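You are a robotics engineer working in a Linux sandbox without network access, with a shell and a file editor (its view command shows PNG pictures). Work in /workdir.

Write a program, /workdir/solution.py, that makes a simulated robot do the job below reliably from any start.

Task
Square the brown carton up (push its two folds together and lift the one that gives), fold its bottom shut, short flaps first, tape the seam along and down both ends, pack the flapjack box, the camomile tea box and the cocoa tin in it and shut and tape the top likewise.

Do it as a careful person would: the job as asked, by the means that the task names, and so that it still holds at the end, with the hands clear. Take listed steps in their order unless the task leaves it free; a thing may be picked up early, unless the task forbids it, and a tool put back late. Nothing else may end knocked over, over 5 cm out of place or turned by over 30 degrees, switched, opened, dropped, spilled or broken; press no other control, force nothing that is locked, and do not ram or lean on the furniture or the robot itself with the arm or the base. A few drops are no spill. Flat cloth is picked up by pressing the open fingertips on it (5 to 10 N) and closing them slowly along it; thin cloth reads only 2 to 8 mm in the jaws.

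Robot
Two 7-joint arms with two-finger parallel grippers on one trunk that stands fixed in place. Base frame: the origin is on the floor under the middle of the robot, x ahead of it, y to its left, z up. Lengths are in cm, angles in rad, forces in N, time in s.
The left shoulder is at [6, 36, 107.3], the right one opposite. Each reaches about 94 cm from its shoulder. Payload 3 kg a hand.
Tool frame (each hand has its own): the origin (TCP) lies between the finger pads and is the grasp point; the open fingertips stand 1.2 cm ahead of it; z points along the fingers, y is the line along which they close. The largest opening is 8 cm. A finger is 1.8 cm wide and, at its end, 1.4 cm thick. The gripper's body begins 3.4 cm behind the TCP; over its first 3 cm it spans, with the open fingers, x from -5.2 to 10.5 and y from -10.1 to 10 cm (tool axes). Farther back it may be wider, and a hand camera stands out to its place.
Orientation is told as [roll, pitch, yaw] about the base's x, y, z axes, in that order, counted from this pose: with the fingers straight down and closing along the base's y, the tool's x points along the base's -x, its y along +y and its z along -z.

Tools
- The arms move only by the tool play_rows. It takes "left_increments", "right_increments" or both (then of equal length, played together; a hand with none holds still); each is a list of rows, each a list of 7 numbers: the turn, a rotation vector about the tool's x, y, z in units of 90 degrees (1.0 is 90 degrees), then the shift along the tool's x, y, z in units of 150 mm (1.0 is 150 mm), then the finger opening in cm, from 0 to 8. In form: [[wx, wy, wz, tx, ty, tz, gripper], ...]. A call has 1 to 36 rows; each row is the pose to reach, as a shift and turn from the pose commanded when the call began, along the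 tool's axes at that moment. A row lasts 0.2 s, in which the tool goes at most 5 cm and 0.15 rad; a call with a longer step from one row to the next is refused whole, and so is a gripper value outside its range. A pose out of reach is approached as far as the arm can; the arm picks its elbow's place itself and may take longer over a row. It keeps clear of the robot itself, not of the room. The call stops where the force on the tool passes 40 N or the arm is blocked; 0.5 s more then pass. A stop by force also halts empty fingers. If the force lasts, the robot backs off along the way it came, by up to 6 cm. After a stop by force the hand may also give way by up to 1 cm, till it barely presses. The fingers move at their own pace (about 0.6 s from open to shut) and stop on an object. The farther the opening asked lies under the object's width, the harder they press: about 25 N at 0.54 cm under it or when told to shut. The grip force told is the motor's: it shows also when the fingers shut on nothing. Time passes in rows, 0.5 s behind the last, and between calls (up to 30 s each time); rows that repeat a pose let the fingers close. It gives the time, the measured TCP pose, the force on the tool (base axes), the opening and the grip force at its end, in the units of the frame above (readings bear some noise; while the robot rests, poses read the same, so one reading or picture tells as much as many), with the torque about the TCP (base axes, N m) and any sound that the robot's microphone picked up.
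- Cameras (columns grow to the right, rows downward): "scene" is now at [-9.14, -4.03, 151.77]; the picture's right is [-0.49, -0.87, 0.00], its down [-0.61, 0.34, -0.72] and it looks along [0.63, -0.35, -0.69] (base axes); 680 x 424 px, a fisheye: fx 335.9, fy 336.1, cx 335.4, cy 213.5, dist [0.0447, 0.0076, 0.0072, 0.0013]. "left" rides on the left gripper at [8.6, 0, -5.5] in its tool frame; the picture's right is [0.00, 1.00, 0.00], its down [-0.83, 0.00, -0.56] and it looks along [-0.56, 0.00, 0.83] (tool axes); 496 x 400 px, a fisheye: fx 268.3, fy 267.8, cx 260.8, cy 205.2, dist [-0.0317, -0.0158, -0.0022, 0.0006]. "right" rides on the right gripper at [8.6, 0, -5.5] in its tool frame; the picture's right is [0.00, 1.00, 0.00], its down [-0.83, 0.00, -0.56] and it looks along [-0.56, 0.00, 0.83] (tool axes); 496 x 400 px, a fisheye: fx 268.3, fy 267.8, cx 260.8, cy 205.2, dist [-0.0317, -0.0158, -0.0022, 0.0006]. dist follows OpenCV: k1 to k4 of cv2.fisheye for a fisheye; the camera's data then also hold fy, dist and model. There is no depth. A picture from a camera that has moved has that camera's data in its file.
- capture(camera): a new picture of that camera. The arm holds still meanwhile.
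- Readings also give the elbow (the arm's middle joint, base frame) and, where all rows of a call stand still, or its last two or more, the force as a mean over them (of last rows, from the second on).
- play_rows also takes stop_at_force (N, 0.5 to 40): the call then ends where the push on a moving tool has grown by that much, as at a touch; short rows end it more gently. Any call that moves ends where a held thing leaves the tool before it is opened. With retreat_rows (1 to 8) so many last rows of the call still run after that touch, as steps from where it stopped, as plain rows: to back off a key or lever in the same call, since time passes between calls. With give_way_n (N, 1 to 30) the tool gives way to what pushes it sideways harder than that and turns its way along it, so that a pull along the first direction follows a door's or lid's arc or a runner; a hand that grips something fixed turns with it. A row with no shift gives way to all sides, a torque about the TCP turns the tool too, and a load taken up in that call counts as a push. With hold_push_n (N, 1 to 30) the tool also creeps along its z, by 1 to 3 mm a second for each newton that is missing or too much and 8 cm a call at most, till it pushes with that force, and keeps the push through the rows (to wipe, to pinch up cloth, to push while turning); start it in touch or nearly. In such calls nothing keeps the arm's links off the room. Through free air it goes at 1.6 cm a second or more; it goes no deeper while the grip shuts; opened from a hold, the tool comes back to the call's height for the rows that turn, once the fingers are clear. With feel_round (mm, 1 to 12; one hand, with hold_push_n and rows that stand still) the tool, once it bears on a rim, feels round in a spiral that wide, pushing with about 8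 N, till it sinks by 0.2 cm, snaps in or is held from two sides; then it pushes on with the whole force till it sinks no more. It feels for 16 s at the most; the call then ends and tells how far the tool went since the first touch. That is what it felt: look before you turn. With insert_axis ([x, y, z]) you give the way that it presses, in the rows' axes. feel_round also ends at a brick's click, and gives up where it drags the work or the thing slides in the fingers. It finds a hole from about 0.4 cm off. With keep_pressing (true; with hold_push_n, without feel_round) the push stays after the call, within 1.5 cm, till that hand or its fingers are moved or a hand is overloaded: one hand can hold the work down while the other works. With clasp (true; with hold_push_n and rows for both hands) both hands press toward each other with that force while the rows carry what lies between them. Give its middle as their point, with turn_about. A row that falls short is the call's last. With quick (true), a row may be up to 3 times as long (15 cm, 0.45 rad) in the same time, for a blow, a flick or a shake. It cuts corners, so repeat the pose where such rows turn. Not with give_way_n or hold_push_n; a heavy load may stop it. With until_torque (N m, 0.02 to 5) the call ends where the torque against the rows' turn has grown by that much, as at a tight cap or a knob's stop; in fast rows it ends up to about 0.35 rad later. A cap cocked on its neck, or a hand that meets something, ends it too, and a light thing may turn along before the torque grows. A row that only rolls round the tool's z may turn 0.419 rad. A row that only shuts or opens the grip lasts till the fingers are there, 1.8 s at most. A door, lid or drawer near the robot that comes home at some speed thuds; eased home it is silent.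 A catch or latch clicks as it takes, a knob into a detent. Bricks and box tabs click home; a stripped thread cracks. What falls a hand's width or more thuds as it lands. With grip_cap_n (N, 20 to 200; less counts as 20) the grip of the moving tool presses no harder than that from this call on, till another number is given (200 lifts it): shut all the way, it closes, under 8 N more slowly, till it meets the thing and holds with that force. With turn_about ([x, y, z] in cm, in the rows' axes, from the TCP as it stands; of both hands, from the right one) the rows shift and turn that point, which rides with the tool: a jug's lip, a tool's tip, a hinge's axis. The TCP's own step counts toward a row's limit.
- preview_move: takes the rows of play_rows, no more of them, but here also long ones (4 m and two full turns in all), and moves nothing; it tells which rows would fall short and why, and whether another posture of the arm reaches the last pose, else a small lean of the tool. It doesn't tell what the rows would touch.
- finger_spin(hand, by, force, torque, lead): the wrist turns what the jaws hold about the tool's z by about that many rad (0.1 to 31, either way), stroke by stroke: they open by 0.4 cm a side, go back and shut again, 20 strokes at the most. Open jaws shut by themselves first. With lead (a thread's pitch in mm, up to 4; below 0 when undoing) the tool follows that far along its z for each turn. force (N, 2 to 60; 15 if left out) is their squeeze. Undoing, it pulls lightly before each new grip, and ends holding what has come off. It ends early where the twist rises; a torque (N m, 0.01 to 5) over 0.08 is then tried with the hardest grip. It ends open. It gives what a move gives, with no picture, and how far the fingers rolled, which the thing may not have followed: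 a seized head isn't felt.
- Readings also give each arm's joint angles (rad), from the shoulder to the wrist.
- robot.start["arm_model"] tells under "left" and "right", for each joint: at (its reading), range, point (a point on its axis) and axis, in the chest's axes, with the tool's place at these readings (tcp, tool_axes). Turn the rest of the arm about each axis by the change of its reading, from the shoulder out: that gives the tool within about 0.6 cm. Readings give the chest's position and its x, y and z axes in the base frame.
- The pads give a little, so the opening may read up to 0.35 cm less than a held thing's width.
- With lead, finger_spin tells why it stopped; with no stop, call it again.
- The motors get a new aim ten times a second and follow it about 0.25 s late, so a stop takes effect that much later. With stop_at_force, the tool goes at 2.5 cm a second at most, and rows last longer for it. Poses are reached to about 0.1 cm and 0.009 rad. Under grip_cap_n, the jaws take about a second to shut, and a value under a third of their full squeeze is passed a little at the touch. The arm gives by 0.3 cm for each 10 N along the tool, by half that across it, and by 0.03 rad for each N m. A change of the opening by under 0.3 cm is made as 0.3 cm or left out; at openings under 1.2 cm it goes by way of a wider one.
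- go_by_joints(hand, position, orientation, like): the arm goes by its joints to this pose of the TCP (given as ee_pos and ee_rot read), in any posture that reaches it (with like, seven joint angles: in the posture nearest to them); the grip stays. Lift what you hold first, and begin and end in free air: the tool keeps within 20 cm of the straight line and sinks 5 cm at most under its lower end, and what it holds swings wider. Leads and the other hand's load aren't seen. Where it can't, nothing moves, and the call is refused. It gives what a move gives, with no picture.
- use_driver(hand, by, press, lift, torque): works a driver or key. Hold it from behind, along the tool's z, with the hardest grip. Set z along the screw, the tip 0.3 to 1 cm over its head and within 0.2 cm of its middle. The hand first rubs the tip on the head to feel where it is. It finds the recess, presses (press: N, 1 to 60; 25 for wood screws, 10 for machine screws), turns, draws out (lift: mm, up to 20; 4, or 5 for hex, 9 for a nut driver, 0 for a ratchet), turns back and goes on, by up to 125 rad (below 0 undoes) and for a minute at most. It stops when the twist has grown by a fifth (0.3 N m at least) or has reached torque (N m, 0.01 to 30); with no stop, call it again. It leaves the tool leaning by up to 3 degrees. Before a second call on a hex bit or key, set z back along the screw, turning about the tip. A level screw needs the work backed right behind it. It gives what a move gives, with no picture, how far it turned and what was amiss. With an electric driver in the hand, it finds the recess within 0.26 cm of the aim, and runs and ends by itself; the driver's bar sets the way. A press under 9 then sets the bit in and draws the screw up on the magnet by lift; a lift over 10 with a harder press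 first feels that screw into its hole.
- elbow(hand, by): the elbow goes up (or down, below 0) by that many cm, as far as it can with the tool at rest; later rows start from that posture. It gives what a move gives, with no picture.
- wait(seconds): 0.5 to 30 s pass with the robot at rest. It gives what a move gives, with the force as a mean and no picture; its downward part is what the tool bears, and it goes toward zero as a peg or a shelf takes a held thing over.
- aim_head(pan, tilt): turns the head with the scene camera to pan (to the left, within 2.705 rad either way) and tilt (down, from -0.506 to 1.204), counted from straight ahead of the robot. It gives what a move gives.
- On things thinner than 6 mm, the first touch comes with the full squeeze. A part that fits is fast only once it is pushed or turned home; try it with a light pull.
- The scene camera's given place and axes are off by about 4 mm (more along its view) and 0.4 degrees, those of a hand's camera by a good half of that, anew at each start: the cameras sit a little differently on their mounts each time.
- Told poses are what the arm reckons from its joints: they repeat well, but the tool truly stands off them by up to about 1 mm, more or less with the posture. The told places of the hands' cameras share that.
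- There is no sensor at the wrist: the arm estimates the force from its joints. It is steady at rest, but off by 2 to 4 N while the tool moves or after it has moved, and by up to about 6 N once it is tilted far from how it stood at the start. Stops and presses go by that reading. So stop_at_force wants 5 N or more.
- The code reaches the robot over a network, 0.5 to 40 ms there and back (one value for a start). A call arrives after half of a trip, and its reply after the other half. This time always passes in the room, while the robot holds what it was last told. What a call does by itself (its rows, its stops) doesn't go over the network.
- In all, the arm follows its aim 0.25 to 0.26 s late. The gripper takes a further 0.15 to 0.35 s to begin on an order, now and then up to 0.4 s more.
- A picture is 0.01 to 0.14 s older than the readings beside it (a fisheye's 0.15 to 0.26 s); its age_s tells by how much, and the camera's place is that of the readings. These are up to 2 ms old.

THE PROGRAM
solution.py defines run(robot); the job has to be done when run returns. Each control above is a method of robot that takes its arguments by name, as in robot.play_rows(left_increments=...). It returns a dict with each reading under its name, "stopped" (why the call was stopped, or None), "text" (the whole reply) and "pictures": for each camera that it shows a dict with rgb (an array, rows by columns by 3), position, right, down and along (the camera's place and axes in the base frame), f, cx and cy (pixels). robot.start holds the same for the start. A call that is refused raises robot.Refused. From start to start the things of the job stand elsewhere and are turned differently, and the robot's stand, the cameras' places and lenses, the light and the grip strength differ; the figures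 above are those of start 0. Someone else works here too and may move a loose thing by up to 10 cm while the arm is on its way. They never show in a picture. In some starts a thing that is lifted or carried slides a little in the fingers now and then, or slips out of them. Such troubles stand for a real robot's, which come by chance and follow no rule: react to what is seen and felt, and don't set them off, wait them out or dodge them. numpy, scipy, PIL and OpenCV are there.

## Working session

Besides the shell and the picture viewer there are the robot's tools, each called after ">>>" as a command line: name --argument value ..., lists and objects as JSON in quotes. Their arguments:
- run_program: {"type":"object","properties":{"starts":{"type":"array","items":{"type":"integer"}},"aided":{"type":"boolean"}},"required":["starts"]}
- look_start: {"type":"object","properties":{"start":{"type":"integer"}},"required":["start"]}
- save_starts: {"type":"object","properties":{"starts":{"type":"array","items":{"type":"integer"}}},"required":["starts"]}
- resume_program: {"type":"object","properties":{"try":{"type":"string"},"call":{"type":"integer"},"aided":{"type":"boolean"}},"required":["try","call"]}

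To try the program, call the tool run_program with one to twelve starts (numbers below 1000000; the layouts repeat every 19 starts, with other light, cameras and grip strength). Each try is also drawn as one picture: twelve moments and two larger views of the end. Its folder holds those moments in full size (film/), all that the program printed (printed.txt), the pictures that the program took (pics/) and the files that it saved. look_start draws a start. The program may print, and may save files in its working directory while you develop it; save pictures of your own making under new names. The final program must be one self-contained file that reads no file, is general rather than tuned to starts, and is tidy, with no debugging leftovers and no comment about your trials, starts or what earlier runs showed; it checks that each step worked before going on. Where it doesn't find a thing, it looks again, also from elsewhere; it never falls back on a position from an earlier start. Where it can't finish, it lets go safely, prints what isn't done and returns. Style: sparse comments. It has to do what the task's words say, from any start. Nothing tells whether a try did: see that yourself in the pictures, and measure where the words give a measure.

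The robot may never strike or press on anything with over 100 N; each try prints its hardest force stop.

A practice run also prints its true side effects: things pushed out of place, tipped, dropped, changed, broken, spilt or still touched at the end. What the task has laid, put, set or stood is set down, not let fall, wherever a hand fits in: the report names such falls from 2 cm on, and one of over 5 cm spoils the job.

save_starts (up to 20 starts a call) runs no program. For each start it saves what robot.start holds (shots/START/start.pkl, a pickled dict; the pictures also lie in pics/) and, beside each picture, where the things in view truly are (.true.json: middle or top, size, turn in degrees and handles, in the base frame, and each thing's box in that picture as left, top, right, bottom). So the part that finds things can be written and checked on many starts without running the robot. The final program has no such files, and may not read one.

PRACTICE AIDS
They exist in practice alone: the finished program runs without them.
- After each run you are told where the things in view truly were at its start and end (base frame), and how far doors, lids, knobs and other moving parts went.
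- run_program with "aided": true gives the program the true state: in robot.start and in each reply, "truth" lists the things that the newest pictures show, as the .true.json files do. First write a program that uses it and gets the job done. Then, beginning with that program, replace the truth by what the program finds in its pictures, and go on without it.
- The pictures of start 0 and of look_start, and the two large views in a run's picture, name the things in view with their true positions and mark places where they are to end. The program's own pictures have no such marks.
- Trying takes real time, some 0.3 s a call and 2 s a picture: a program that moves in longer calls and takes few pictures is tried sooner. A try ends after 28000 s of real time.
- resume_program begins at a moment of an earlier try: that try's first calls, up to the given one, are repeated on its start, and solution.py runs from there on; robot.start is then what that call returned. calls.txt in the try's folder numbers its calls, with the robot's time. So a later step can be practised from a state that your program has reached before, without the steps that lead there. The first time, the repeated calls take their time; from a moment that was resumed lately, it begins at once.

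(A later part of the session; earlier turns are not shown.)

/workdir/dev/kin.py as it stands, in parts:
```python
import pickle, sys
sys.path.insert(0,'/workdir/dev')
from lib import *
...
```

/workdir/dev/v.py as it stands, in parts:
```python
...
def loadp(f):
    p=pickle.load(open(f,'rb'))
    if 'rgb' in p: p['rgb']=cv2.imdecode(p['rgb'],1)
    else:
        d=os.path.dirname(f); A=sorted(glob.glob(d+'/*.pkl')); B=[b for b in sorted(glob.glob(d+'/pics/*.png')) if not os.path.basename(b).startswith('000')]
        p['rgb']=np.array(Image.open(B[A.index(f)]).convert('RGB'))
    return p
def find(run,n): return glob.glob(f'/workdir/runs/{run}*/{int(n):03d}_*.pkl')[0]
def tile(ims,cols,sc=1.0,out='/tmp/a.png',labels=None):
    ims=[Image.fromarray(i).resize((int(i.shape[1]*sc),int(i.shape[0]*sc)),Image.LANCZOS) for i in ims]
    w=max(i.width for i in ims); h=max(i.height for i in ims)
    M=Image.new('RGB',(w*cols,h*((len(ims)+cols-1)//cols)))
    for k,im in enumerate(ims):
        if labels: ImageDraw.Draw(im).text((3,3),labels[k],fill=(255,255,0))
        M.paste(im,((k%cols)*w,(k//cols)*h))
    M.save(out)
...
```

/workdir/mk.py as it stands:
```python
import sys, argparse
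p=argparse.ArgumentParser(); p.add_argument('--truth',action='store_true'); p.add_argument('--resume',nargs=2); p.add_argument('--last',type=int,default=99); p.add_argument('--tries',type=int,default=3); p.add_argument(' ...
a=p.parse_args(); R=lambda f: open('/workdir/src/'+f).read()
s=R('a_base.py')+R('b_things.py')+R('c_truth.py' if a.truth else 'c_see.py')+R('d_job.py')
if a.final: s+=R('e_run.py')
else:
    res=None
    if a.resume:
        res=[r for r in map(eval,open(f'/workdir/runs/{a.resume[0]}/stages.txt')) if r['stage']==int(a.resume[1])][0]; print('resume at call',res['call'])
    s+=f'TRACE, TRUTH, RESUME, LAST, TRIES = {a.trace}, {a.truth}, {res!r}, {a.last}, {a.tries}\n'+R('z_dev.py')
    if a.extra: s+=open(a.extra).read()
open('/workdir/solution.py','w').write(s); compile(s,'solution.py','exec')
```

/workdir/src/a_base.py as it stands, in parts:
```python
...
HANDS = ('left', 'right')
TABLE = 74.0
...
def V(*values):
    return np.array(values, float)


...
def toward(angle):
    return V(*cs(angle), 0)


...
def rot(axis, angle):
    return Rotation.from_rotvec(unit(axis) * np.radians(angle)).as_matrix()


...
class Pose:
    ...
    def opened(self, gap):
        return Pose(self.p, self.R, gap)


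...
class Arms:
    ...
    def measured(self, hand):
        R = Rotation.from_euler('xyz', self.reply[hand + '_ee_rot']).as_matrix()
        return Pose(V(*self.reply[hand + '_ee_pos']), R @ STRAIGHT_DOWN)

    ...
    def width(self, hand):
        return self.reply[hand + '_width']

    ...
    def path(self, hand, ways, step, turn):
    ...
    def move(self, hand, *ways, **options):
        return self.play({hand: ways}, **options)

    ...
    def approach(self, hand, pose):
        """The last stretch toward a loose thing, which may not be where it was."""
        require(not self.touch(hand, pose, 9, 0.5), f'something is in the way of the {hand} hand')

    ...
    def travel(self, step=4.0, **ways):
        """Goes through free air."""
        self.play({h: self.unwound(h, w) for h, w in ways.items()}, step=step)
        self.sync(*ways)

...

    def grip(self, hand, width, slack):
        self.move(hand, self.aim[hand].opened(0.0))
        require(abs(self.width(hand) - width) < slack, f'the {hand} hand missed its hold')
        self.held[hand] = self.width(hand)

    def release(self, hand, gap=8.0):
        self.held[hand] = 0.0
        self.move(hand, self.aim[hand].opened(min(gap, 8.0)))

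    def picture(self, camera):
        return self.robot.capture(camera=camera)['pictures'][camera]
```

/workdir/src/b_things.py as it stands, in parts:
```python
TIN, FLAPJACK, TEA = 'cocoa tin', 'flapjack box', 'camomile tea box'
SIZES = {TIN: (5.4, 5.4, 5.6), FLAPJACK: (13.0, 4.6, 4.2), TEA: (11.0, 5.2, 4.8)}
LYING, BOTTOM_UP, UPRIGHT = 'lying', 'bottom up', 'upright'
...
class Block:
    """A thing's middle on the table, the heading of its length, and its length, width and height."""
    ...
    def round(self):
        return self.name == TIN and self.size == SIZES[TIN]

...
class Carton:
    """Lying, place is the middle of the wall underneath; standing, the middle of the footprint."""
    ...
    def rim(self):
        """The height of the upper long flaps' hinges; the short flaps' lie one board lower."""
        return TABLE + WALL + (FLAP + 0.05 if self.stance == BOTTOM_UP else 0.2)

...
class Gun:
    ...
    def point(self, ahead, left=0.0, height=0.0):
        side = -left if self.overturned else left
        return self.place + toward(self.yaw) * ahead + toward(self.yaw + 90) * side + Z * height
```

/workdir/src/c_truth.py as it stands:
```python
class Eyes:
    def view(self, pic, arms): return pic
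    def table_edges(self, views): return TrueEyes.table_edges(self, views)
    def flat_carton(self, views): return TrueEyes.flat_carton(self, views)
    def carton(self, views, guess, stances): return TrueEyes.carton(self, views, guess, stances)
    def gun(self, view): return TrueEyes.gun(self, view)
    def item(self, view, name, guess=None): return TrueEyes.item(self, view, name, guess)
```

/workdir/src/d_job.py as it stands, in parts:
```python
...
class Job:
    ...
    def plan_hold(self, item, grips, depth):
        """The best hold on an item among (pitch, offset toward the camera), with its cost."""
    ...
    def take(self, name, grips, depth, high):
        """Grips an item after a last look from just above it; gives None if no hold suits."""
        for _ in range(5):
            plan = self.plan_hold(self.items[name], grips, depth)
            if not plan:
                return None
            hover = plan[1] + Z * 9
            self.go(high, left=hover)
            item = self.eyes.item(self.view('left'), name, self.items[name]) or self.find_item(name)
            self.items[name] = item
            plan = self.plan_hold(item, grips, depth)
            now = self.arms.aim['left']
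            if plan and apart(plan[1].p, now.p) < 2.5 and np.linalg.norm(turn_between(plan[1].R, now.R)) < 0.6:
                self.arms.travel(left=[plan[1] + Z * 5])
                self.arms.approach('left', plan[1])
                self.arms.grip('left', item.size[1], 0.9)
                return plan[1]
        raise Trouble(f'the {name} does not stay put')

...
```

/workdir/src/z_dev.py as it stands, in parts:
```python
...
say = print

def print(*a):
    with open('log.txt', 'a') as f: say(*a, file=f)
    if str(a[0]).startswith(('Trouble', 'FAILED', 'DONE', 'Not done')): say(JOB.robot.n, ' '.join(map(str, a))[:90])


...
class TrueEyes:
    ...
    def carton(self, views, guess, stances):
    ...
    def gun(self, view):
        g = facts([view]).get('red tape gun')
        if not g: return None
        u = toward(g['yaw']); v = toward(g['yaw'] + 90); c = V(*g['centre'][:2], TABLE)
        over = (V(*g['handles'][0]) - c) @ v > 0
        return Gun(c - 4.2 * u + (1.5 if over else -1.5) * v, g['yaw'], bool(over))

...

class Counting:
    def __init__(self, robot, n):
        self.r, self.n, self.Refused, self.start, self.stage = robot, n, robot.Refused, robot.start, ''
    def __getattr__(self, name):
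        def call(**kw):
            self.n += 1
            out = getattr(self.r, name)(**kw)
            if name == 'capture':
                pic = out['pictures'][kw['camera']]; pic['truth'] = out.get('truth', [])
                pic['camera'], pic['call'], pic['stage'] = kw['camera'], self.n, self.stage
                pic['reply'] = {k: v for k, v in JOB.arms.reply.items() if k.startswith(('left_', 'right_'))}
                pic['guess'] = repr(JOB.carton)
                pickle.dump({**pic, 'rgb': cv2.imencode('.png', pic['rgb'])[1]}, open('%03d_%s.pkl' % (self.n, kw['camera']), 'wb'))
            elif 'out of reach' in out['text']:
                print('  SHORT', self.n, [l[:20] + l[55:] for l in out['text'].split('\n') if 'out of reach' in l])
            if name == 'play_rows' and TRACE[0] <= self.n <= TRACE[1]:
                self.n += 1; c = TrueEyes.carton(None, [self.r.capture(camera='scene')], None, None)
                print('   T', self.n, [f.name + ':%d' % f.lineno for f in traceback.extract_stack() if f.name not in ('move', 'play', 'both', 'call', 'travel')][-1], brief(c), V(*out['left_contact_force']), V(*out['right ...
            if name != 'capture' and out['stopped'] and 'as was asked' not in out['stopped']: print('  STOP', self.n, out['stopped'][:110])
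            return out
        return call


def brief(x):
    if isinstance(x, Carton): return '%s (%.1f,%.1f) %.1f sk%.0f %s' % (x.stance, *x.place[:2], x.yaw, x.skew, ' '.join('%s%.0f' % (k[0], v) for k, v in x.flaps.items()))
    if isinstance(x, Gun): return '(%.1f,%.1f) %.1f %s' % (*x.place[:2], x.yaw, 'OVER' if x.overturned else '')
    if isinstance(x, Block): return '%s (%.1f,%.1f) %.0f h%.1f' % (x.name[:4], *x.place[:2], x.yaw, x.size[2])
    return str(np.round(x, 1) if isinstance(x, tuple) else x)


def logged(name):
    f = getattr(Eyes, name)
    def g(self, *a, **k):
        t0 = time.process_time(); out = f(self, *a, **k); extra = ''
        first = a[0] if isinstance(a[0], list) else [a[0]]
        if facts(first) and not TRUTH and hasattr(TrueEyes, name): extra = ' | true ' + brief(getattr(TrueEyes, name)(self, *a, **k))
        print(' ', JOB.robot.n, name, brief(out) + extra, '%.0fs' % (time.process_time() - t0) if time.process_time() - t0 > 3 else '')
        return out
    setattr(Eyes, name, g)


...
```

View /tmp/a.png

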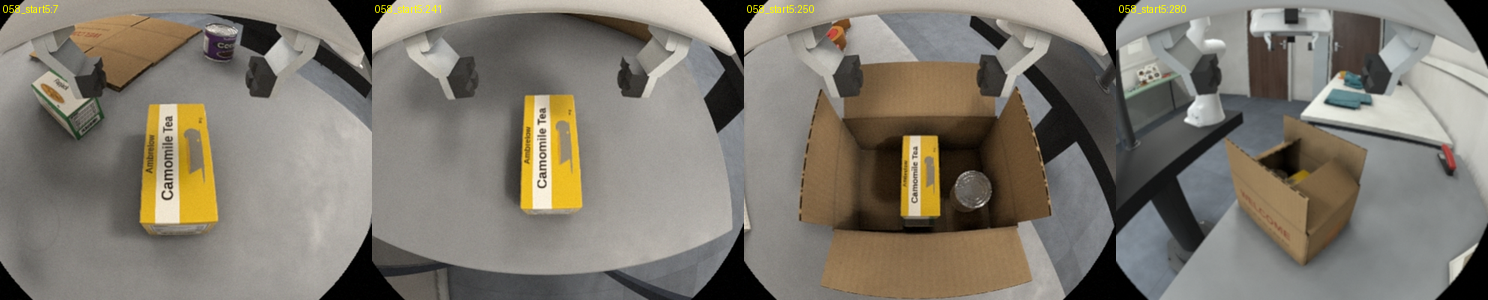

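```bash
cd /workdir && cat > dev/x1.py <<'E'
def run(robot):
    global JOB
    JOB = job = Job(Counting(robot, 7)); A = job.arms
    item = Block(V(78.5, 18.8, 74), -139, SIZES[TEA], TEA); job.items = {TEA: item}; job.carton = Carton(LYING, V(62, -8, 74), -82)
    hold = job.plan_hold(item, [(0, 0)], 1.5)[1]
    A.travel(left=[hold + Z * 5]); A.approach('left', hold)
    A.grip('left', 5.2, .9); say(A.reply['left_grip_force'], A.width('left'))
    A.move('left', *[A.aim['left']] * 5); say(A.reply['left_grip_force'], A.width('left'))
    A.release('left'); A.travel(left=[hold + Z * 9])
E
python mk.py --truth --extra dev/x1.py
```

```text
(no output)
```

>>> resume_program --try "058_start5" --call 7

```text
start 5: the program ran to its end; ended at 18 s after 6 calls; force stops 0; side effects: none; picture: runs/059_start5/film.png
truly, at the start (base frame, cm): brown carton middle [62.4, -8.4, 74.2], turned -82.0 degrees; flapjack box middle [80.8, 0.2, 76.1], turned 94.0 degrees; brown carton inside top [57.5, -9.1, 81.8], turned -82.0 degrees; camomile tea box middle [78.5, 18.8, 76.4], turned -139.0 degrees; cocoa tin middle [55.6, 9.0, 76.8], turned 161.0 degrees; brown carton back bottom flap middle [55.3, -24.6, 75.1], turned to 0.0 degrees (shut 90.0, open 0.0); brown carton back wall middle [64.6, -23.2, 75.1], turned to 178.0 degrees (shut 90.0, open 0.0); brown carton front bottom flap middle [53.1, -9.8, 74.2], turned to 0.0 degrees (shut 90.0, open 0.0); brown carton left bottom flap middle [53.0, -6.2, 74.8], turned to 0.0 degrees (shut 90.0, open 0.0); brown carton back top flap middle [73.9, -21.8, 75.1], turned to 0.0 degrees (shut 90.0, open 0.0); brown carton left wall middle [61.9, -4.9, 74.8], turned to 2.0 degrees (shut 90.0, open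 0.0); brown carton left top flap middle [70.8, -3.6, 74.8], turned to 0.0 degrees (shut 90.0, open 0.0); brown carton front top flap middle [71.7, -7.0, 74.2], turned to 0.0 degrees (shut 90.0, open 0.0)
truly, at the end (base frame, cm): brown carton middle [62.4, -8.4, 74.2], turned -82.0 degrees; flapjack box middle [80.8, 0.2, 76.1], turned 94.0 degrees; brown carton inside top [57.5, -9.1, 81.8], turned -82.0 degrees; camomile tea box middle [78.5, 18.8, 76.4], turned -138.0 degrees; cocoa tin middle [55.6, 9.0, 76.8], turned 161.0 degrees; brown carton left top flap middle [70.8, -3.6, 74.8], turned to 0.0 degrees (shut 90.0, open 0.0); brown carton front top flap middle [71.7, -7.0, 74.2], turned to 0.0 degrees (shut 90.0, open 0.0); brown carton left wall middle [61.9, -4.9, 74.8], turned to 2.0 degrees (shut 90.0, open 0.0); stapler arm middle [111.5, 32.8, 78.1], turned to -0.0 degrees (shut 0.0, open 9.0); stapler middle [111.5, 33.0, 75.6], turned -89.0 degrees; brown carton back bottom flap middle [55.3, -24.6, 75.1], turned to 0.0 degrees (shut 90.0, open 0.0); brown carton left bottom flap middle [53.0, -6.2, 74.8], turned to 0.0 degrees (shut 90.0, open 0.0); brown carton back wall middle [64.6, -23.2, 75.1], turned to 178.0 degrees (shut 90.0, open 0.0); red tape gun middle [69.6, -62.0, 76.9], turned 1.0 degrees; brown carton front bottom flap middle [53.1, -9.8, 74.2], turned to 0.0 degrees (shut 90.0, open 0.0); brown carton back top flap middle [73.9, -21.8, 75.1], turned to 0.0 degrees (shut 90.0, open 0.0)
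truly, parts that move: brown carton back bottom flap turns from 90 (shut) to 0 (open) degrees: 0 at the start, 0 to 0 on the way, 0 at the end; brown carton back wall turns from 90 (shut) to 0 (open) degrees: 178 at the start, 178 to 178 on the way, 178 at the end; brown carton front bottom flap turns from 90 (shut) to 0 (open) degrees: 0 at the start, 0 to 0 on the way, 0 at the end; brown carton left bottom flap turns from 90 (shut) to 0 (open) degrees: 0 at the start, 0 to 0 on the way, 0 at the end; brown carton back top flap turns from 90 (shut) to 0 (open) degrees: 0 at the start, 0 to 0 on the way, 0 at the end; brown carton left wall turns from 90 (shut) to 0 (open) degrees: 2 at the start, 2 to 2 on the way, 2 at the end; brown carton left top flap turns from 90 (shut) to 0 (open) degrees: 0 at the start, 0 to 0 on the way, 0 at the end; brown carton front top flap turns from 90 (shut) to 0 (open) degrees: 0 at the start, 0 to 0 on the way, 0 at the end
29.5 4.74
30.1 4.74
```

```bash
cd /workdir && cat > solution.py <<'E'
def run(robot):
    pass
E
sed -n 241,251p runs/058_start5/calls.txt
```

```text
241 491.3 s capture
242 492.1 s play_rows
243 494.9 s play_rows
244 496.5 s play_rows
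245 499.8 s play_rows
246 502.1 s play_rows
247 503.2 s play_rows
248 504.4 s play_rows
249 506.7 s play_rows
250 506.7 s capture
251 510.6 s play_rows
```

>>> resume_program --try "058_start5" --call 246

```text
start 5: the program ran to its end; ended at 500 s after 0 calls; force stops 0; side effects: welcome tea broken; welcome tea is still touched; picture: runs/060_start5/film.png
truly, at the start (base frame, cm): brown carton middle [62.4, -8.4, 74.2], turned -82.0 degrees; flapjack box middle [80.8, 0.2, 76.1], turned 94.0 degrees; brown carton inside top [57.5, -9.1, 81.8], turned -82.0 degrees; camomile tea box middle [78.5, 18.8, 76.4], turned -139.0 degrees; cocoa tin middle [55.6, 9.0, 76.8], turned 161.0 degrees; brown carton back bottom flap middle [55.3, -24.6, 75.1], turned to 0.0 degrees (shut 90.0, open 0.0); brown carton back wall middle [64.6, -23.2, 75.1], turned to 178.0 degrees (shut 90.0, open 0.0); brown carton front bottom flap middle [53.1, -9.8, 74.2], turned to 0.0 degrees (shut 90.0, open 0.0); brown carton left bottom flap middle [53.0, -6.2, 74.8], turned to 0.0 degrees (shut 90.0, open 0.0); brown carton back top flap middle [73.9, -21.8, 75.1], turned to 0.0 degrees (shut 90.0, open 0.0); brown carton left wall middle [61.9, -4.9, 74.8], turned to 2.0 degrees (shut 90.0, open 0.0); brown carton left top flap middle [70.8, -3.6, 74.8], turned to 0.0 degrees (shut 90.0, open 0.0); brown carton front top flap middle [71.7, -7.0, 74.2], turned to 0.0 degrees (shut 90.0, open 0.0)
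truly, at the end (base frame, cm): brown carton middle [58.8, -10.1, 79.7], turned 152.0 degrees; flapjack box middle [62.5, -3.6, 76.5], turned 64.0 degrees; brown carton inside top [62.4, -3.3, 74.8], turned 152.0 degrees; camomile tea box middle [62.2, -3.4, 82.1], turned -118.0 degrees; cocoa tin middle [56.1, 1.5, 77.5], turned 72.0 degrees; brown carton back wall middle [65.4, 3.8, 79.7], turned to 92.6 degrees (shut 90.0, open 0.0); brown carton front bottom flap middle [60.6, -6.7, 74.2], turned to 90.1 degrees (shut 90.0, open 0.0); brown carton back bottom flap middle [63.6, 0.4, 74.2], turned to 90.1 degrees (shut 90.0, open 0.0); brown carton front top flap middle [57.3, -13.0, 87.3], turned to -57.8 degrees (shut 90.0, open 0.0); brown carton back top flap middle [66.9, 6.6, 87.4], turned to -57.3 degrees (shut 90.0, open 0.0); brown carton left wall middle [72.0, -8.4, 79.7], turned to 87.4 degrees (shut 90.0, open 0.0); brown carton left top flap middle [72.0, -8.4, 88.7], turned to 0.0 degrees (shut 90.0, open 0.0); brown carton left bottom flap middle [68.6, -6.7, 74.6], turned to 89.8 degrees (shut 90.0, open 0.0); brown carton right bottom flap middle [55.7, 0.4, 74.5], turned to 89.8 degrees (shut 90.0, open 0.0); brown carton right wall middle [52.2, 2.0, 79.7], turned to 87.4 degrees (shut 90.0, open 0.0); brown carton right top flap middle [52.2, 2.0, 88.7], turned to 0.4 degrees (shut 90.0, open 0.0)
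truly, parts that move: brown carton back bottom flap turns from 90 (shut) to 0 (open) degrees: 0 at the start, -3.3 to 90.3 on the way, 90.1 at the end; brown carton back wall turns from 90 (shut) to 0 (open) degrees: 178 at the start, 88.7 to 178 on the way, 92.6 at the end; brown carton front bottom flap turns from 90 (shut) to 0 (open) degrees: 0 at the start, -1.4 to 90.3 on the way, 90.1 at the end; brown carton left bottom flap turns from 90 (shut) to 0 (open) degrees: 0 at the start, 0 to 113.6 on the way, 89.8 at the end; brown carton back top flap turns from 90 (shut) to 0 (open) degrees: 0 at the start, -114.4 to 1.9 on the way, -57.3 at the end; brown carton left wall turns from 90 (shut) to 0 (open) degrees: 2 at the start, 2 to 91.3 on the way, 87.4 at the end; brown carton left top flap turns from 90 (shut) to 0 (open) degrees: 0 at the start, 0 to 0 on the way, 0 at the end; brown carton front top flap turns from 90 (shut) to 0 (open) degrees: 0 at the start, -114.6 to 2.4 on the way, -57.8 at the end
```

```bash
cd /workdir
python - <<'E'
s=open('/workdir/src/a_base.py').read()
s=s.replace("""    def grip(self, hand, width, slack):
        self.move(hand, self.aim[hand].opened(0.0))
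""","""    def grip(self, hand, width, slack, force=200):
        self.move(hand, self.aim[hand].opened(0.0), grip_cap_n=force)
""")
open('/workdir/src/a_base.py','w').write(s)
s=open('/workdir/src/d_job.py').read()
s=s.replace("self.arms.grip('left', item.size[1], 0.9)","self.arms.grip('left', item.size[1], 0.9, force=20)")
open('/workdir/src/d_job.py','w').write(s)
E
python dev/v.py 3 1.0 058_start5:131 141 4 058_start6:$(ls runs/058_start6/*_right.pkl | tail -2 | head -1 | sed 's/.*\///;s/_.*//') 058_start2:4 058_start3:3; ls runs/049_start1/pics | tail -4; ls runs/008_start3/pics
```

```text
557_right.json
557_right.png
559_left.json
559_left.png
000_left.json
000_left.png
000_right.json
000_right.png
000_scene.json
000_scene.png
004_left.json
004_left.png
005_right.json
005_right.png
008_scene.json
008_scene.png
```

View /tmp/a.png

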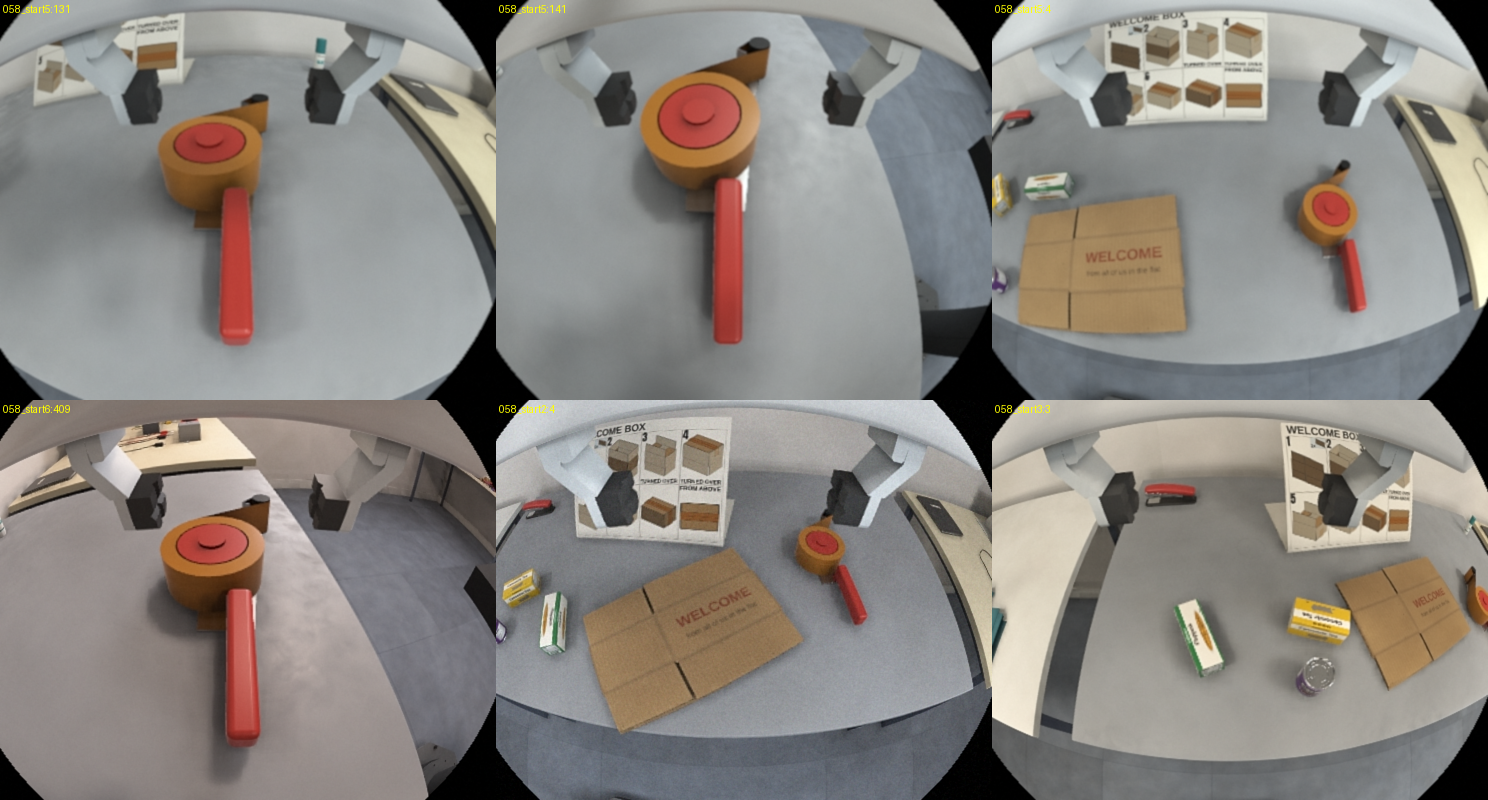

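```bash
cd /workdir && cat > src/c_see.py <<'E'
def grid(*axes):
    return np.stack(np.meshgrid(*axes, indexing='ij'), -1).reshape(-1, len(axes))


def around(middle, reach, step):
    return middle + np.arange(-round(reach / step), round(reach / step) + 1) * step


def within(values, low, high, soft):
    """1 well inside a range and -1 well outside it."""
    return np.clip(np.minimum(values - low, high - values) / soft, -1, 1)


class View:
    """A fisheye picture, with its colours taken relative to the table's grey, and its edges."""

    def __init__(self, picture, arms):
        self.picture, self.position = picture, V(*picture['position'])
        self.axes = np.column_stack([picture[k] for k in ('right', 'down', 'along')])
        rgb = cv2.GaussianBlur(picture['rgb'].astype(np.float32), (0, 0), 0.7)
        self.seen = self.uncovered(rgb, arms)
        logs = np.log(rgb + 8)
        table = grid(np.arange(54, 96), np.arange(-70, 31), [TABLE])
        greys = self.sample(logs, table)[0][self.sample(self.seen, table)[0] > 0.9]
        greys = greys[np.ptp(greys, axis=1) < 0.28]
        logs -= np.median(greys if len(greys) > 30 else logs[self.seen > 0], axis=0)
        self.light = logs[..., 1]
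        self.red, self.blue = logs[..., 0] - self.light, logs[..., 2] - self.light
        dx, dy = (cv2.Sobel(logs, -1, *order, scale=1 / 8) for order in ((1, 0), (0, 1)))
        self.tensor = np.dstack([(dx * dx - dy * dy).sum(2), 2 * (dx * dy).sum(2), (dx * dx + dy * dy).sum(2)])
        self.layers = {}

    def pixels(self, points):
        x, y, z = np.moveaxis((points - self.position) @ self.axes, -1, 0).astype(np.float32)
        radius, camera = np.hypot(x, y) + 1e-6, self.picture
        angle = np.minimum(np.arctan2(radius, z), 1.5)
        scale = angle * np.polyval([*camera['dist'][::-1], 1], angle * angle) / radius
        return np.stack([camera['f'] * x * scale + camera['cx'],
                         camera['fy'] * y * scale + camera['cy']], -1).astype(np.float32)

    def sample(self, layer, points):
        pixels = self.pixels(points)
        return cv2.remap(layer, pixels.reshape(-1, *pixels.shape[-2:]), None, cv2.INTER_LINEAR)

    def uncovered(self, rgb, arms):
        """Marks the pixels that show neither the hands nor the lens's rim."""
        dark = (cv2.blur(rgb.max(2), (5, 5)) < 12).astype(np.uint8)
        _, parts = cv2.connectedComponents(dark)
        seen = (~np.isin(parts, [p for p in parts[::len(parts) - 1, ::parts.shape[1] - 1].flat if p])).astype(np.float32)
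        for hand in HANDS:
            pose, half = arms.measured(hand), arms.width(hand) / 2
            boxes = [((-2, 2), (k, k + 4.1), (-9, -3.3)) for k in np.linspace(-10.2, 6.1, 5)]
            for side in (1, -1):
                boxes += [((-1, 1), (side * (half - 0.1), side * (half + 1.6)), (-0.8, 1.3)),
                          ((-1.1, 1.1), (side * (half + 0.3), side * (half + 2.7)), (-3.4, -0.8))]
            if np.linalg.norm(pose.p - self.position) > 12:
                boxes += [((-5, 5), (-5, 5), (-28, -5)), ((3, 10.5), (-1.5, 1.5), (-12, -4.5))]
            for box in boxes:
                points = pose.p + grid(*(np.linspace(*span, 3) for span in box)) @ pose.R.T
                if ((points - self.position) @ self.axes[:, 2]).min() > 0:
                    cv2.fillConvexPoly(seen, cv2.convexHull(self.pixels(points).astype(np.int32)), 0)
        return cv2.erode(seen, np.ones((5, 5)))
E
cat > dev/pv.py <<'E'
import sys,glob,pickle,os,time,json; sys.path.insert(0,'/workdir/dev')
from v import loadp,find,tile
R_=lambda f: open('/workdir/src/'+f).read()
exec(R_('a_base.py')+R_('b_things.py')+R_('c_see.py'))
TRUTH=False
exec(R_('z_dev.py').split('class Counting')[0].replace('def print(','def _print(')); exec('def brief'+R_('z_dev.py').split('def brief')[1].split('def logged')[0])
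class FA(Arms):
    def __init__(self,r): self.reply=r
def mk(f):
    p=loadp(f); v=View(p,FA(p['reply'])); v.pic=p; v.file=f; return v
def files(pat): return sorted(glob.glob('/workdir/runs/'+pat))
TE=TrueEyes()
E
cat > /tmp/t.py <<'E'
exec(open('/workdir/dev/pv.py').read())
ims=[]
for f in [find('058_start5',3),find('058_start5',127),find('058_start6',3),find('058_start2',4),find('058_start5',280),find('058_start3',3)]:
    v=mk(f); im=v.pic['rgb'].copy(); im[v.seen==0]=im[v.seen==0]//2+np.uint8([0,0,100]); ims.append(np.ascontiguousarray(im[::-1,::-1]))
tile(ims,3,0.8)
def st(name,v,P):
    ok=v.sample(v.seen,P)[0]>.9
    if ok.sum()<10: return
    print('%-10s'%name,v.file[14:33],' | '.join(' '.join('%5.2f'%x for x in np.percentile(v.sample(l,P)[0][ok],[5,50,95])) for l in (v.red,v.blue,v.light)))
for run in ('056','058_start2','058_start3','058_start4','058_start5','058_start6'):
    for n in (3,4):
        try: v=mk(find(run,n))
        except IndexError: continue
        c=TE.carton([v],None,None)
        if c and n==4: st('flat',v,c.place+grid(np.arange(-9,24),np.arange(-11,11),[.8])@rot(Z,c.yaw).T)
        g=TE.gun(v)
        if g and n==4:
            st('handle',v,g.place+grid(np.arange(-10,0,.5),[-.5,0,.5],[4.5])@rot(Z,g.yaw).T)
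            st('roll',v,np.array([g.point(7.6,2.5,5.3)+toward(a)*4.6 for a in range(0,360,10)]))
        if n==3: st('table',v,grid(np.arange(55,95),np.arange(24,33),[74]))
E
python /tmp/t.py
```

```text
table      056_start0/003_left -0.01 -0.00  0.01 | -0.02  0.00  0.01 | -0.13  0.04  0.11
handle     056_start0/004_righ  0.92  0.98  1.00 | -0.12 -0.10 -0.09 | -0.80 -0.74 -0.70
roll       056_start0/004_righ  0.38  0.39  0.40 | -0.68 -0.65 -0.62 | -0.21 -0.19 -0.17
table      058_start2/003_left -0.01 -0.01 -0.00 |  0.00  0.01  0.01 | -0.03  0.03  0.16
flat       058_start2/004_righ  0.20  0.21  0.26 | -0.34 -0.32 -0.30 | -0.26 -0.12 -0.02
table      058_start3/003_left -0.01 -0.01 -0.00 |  0.00  0.01  0.02 | -0.07  0.02  0.16
flat       058_start3/004_righ  0.21  0.21  0.24 | -0.33 -0.32 -0.30 | -0.22 -0.09 -0.03
table      058_start4/003_left -0.02 -0.01  0.01 |  0.00  0.02  0.03 | -0.13  0.02  0.15
flat       058_start4/004_righ  0.20  0.22  0.24 | -0.34 -0.32 -0.31 | -0.15 -0.03  0.02
table      058_start5/003_left -0.01  0.00  0.02 | -0.02 -0.00  0.01 | -0.09  0.01  0.09
flat       058_start5/004_righ  0.20  0.21  0.25 | -0.34 -0.33 -0.31 | -0.18 -0.05 -0.01
handle     058_start5/004_righ  0.80  0.91  0.97 | -0.12 -0.10 -0.08 | -0.68 -0.59 -0.49
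roll       058_start5/004_righ  0.37  0.39  0.40 | -0.73 -0.68 -0.62 | -0.16 -0.13 -0.11
table      058_start6/003_left -0.02 -0.01  0.00 | -0.00  0.01  0.02 | -0.21 -0.08  0.02
```

View /tmp/a.png

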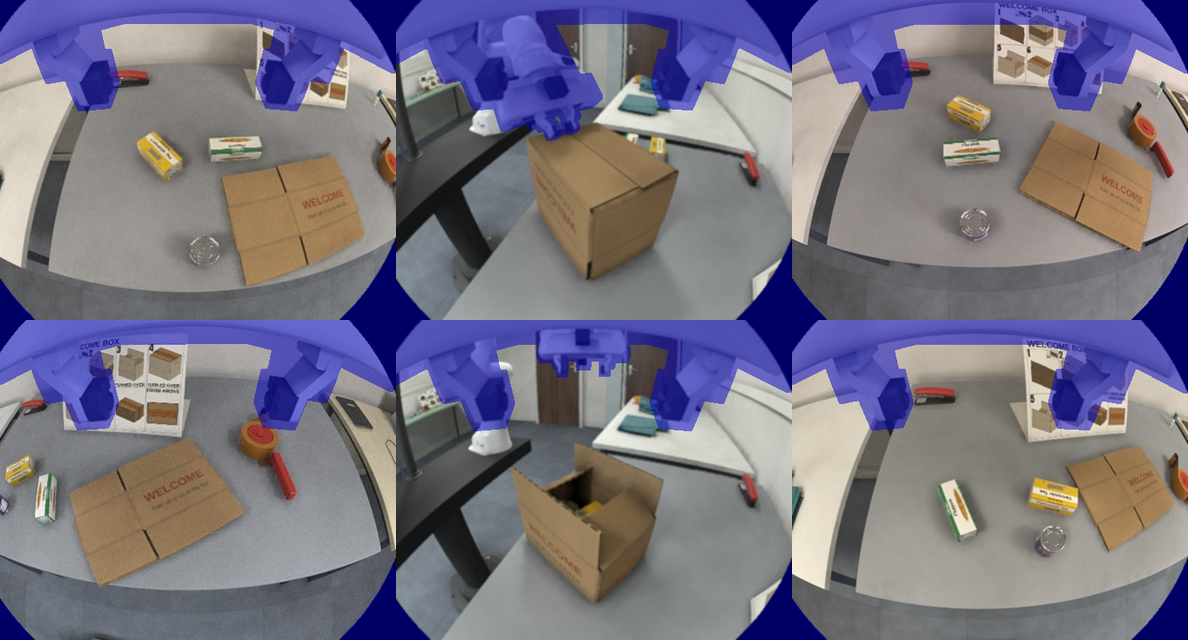

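```bash
cd /workdir && cat > /tmp/t.py <<'E'
exec(open('/workdir/dev/pv.py').read())
rows=[]
for f in [find('058_start5',25),find('058_start6',3),find('058_start5',250),find('058_start5',342)]:
    v=mk(f); sc=lambda l,k: cv2.applyColorMap(np.clip(128+l*k,0,255).astype('u1'),cv2.COLORMAP_JET)[...,::-1]
    rows+=[np.ascontiguousarray(i[::-1,::-1]) for i in (v.pic['rgb'],sc(v.red,250),sc(v.blue,170),sc(v.light,150))]
tile(rows,4,0.72)
def st(name,v,box):
    x0,y0,x1,y1=box; sl=np.s_[400-y1:400-y0,496-x1:496-x0]
    print('%-10s'%name,' | '.join(' '.join('%5.2f'%x for x in np.percentile(l[sl],[5,50,95])) for l in (v.red,v.blue,v.light)))
v=mk(find('058_start5',7)); st('purple',v,(280,62,310,72)); st('yellow',v,(240,240,280,285)); st('white',v,(215,270,235,290))
E
python /tmp/t.py
```

```text
purple      0.04  0.21  0.42 | -0.05  0.17  0.56 | -1.37 -1.20 -0.55
yellow      0.19  0.20  0.21 | -1.48 -1.39 -1.21 |  0.18  0.25  0.26
white       0.01  0.02  0.03 | -0.06 -0.05 -0.05 |  0.49  0.50  0.50
```

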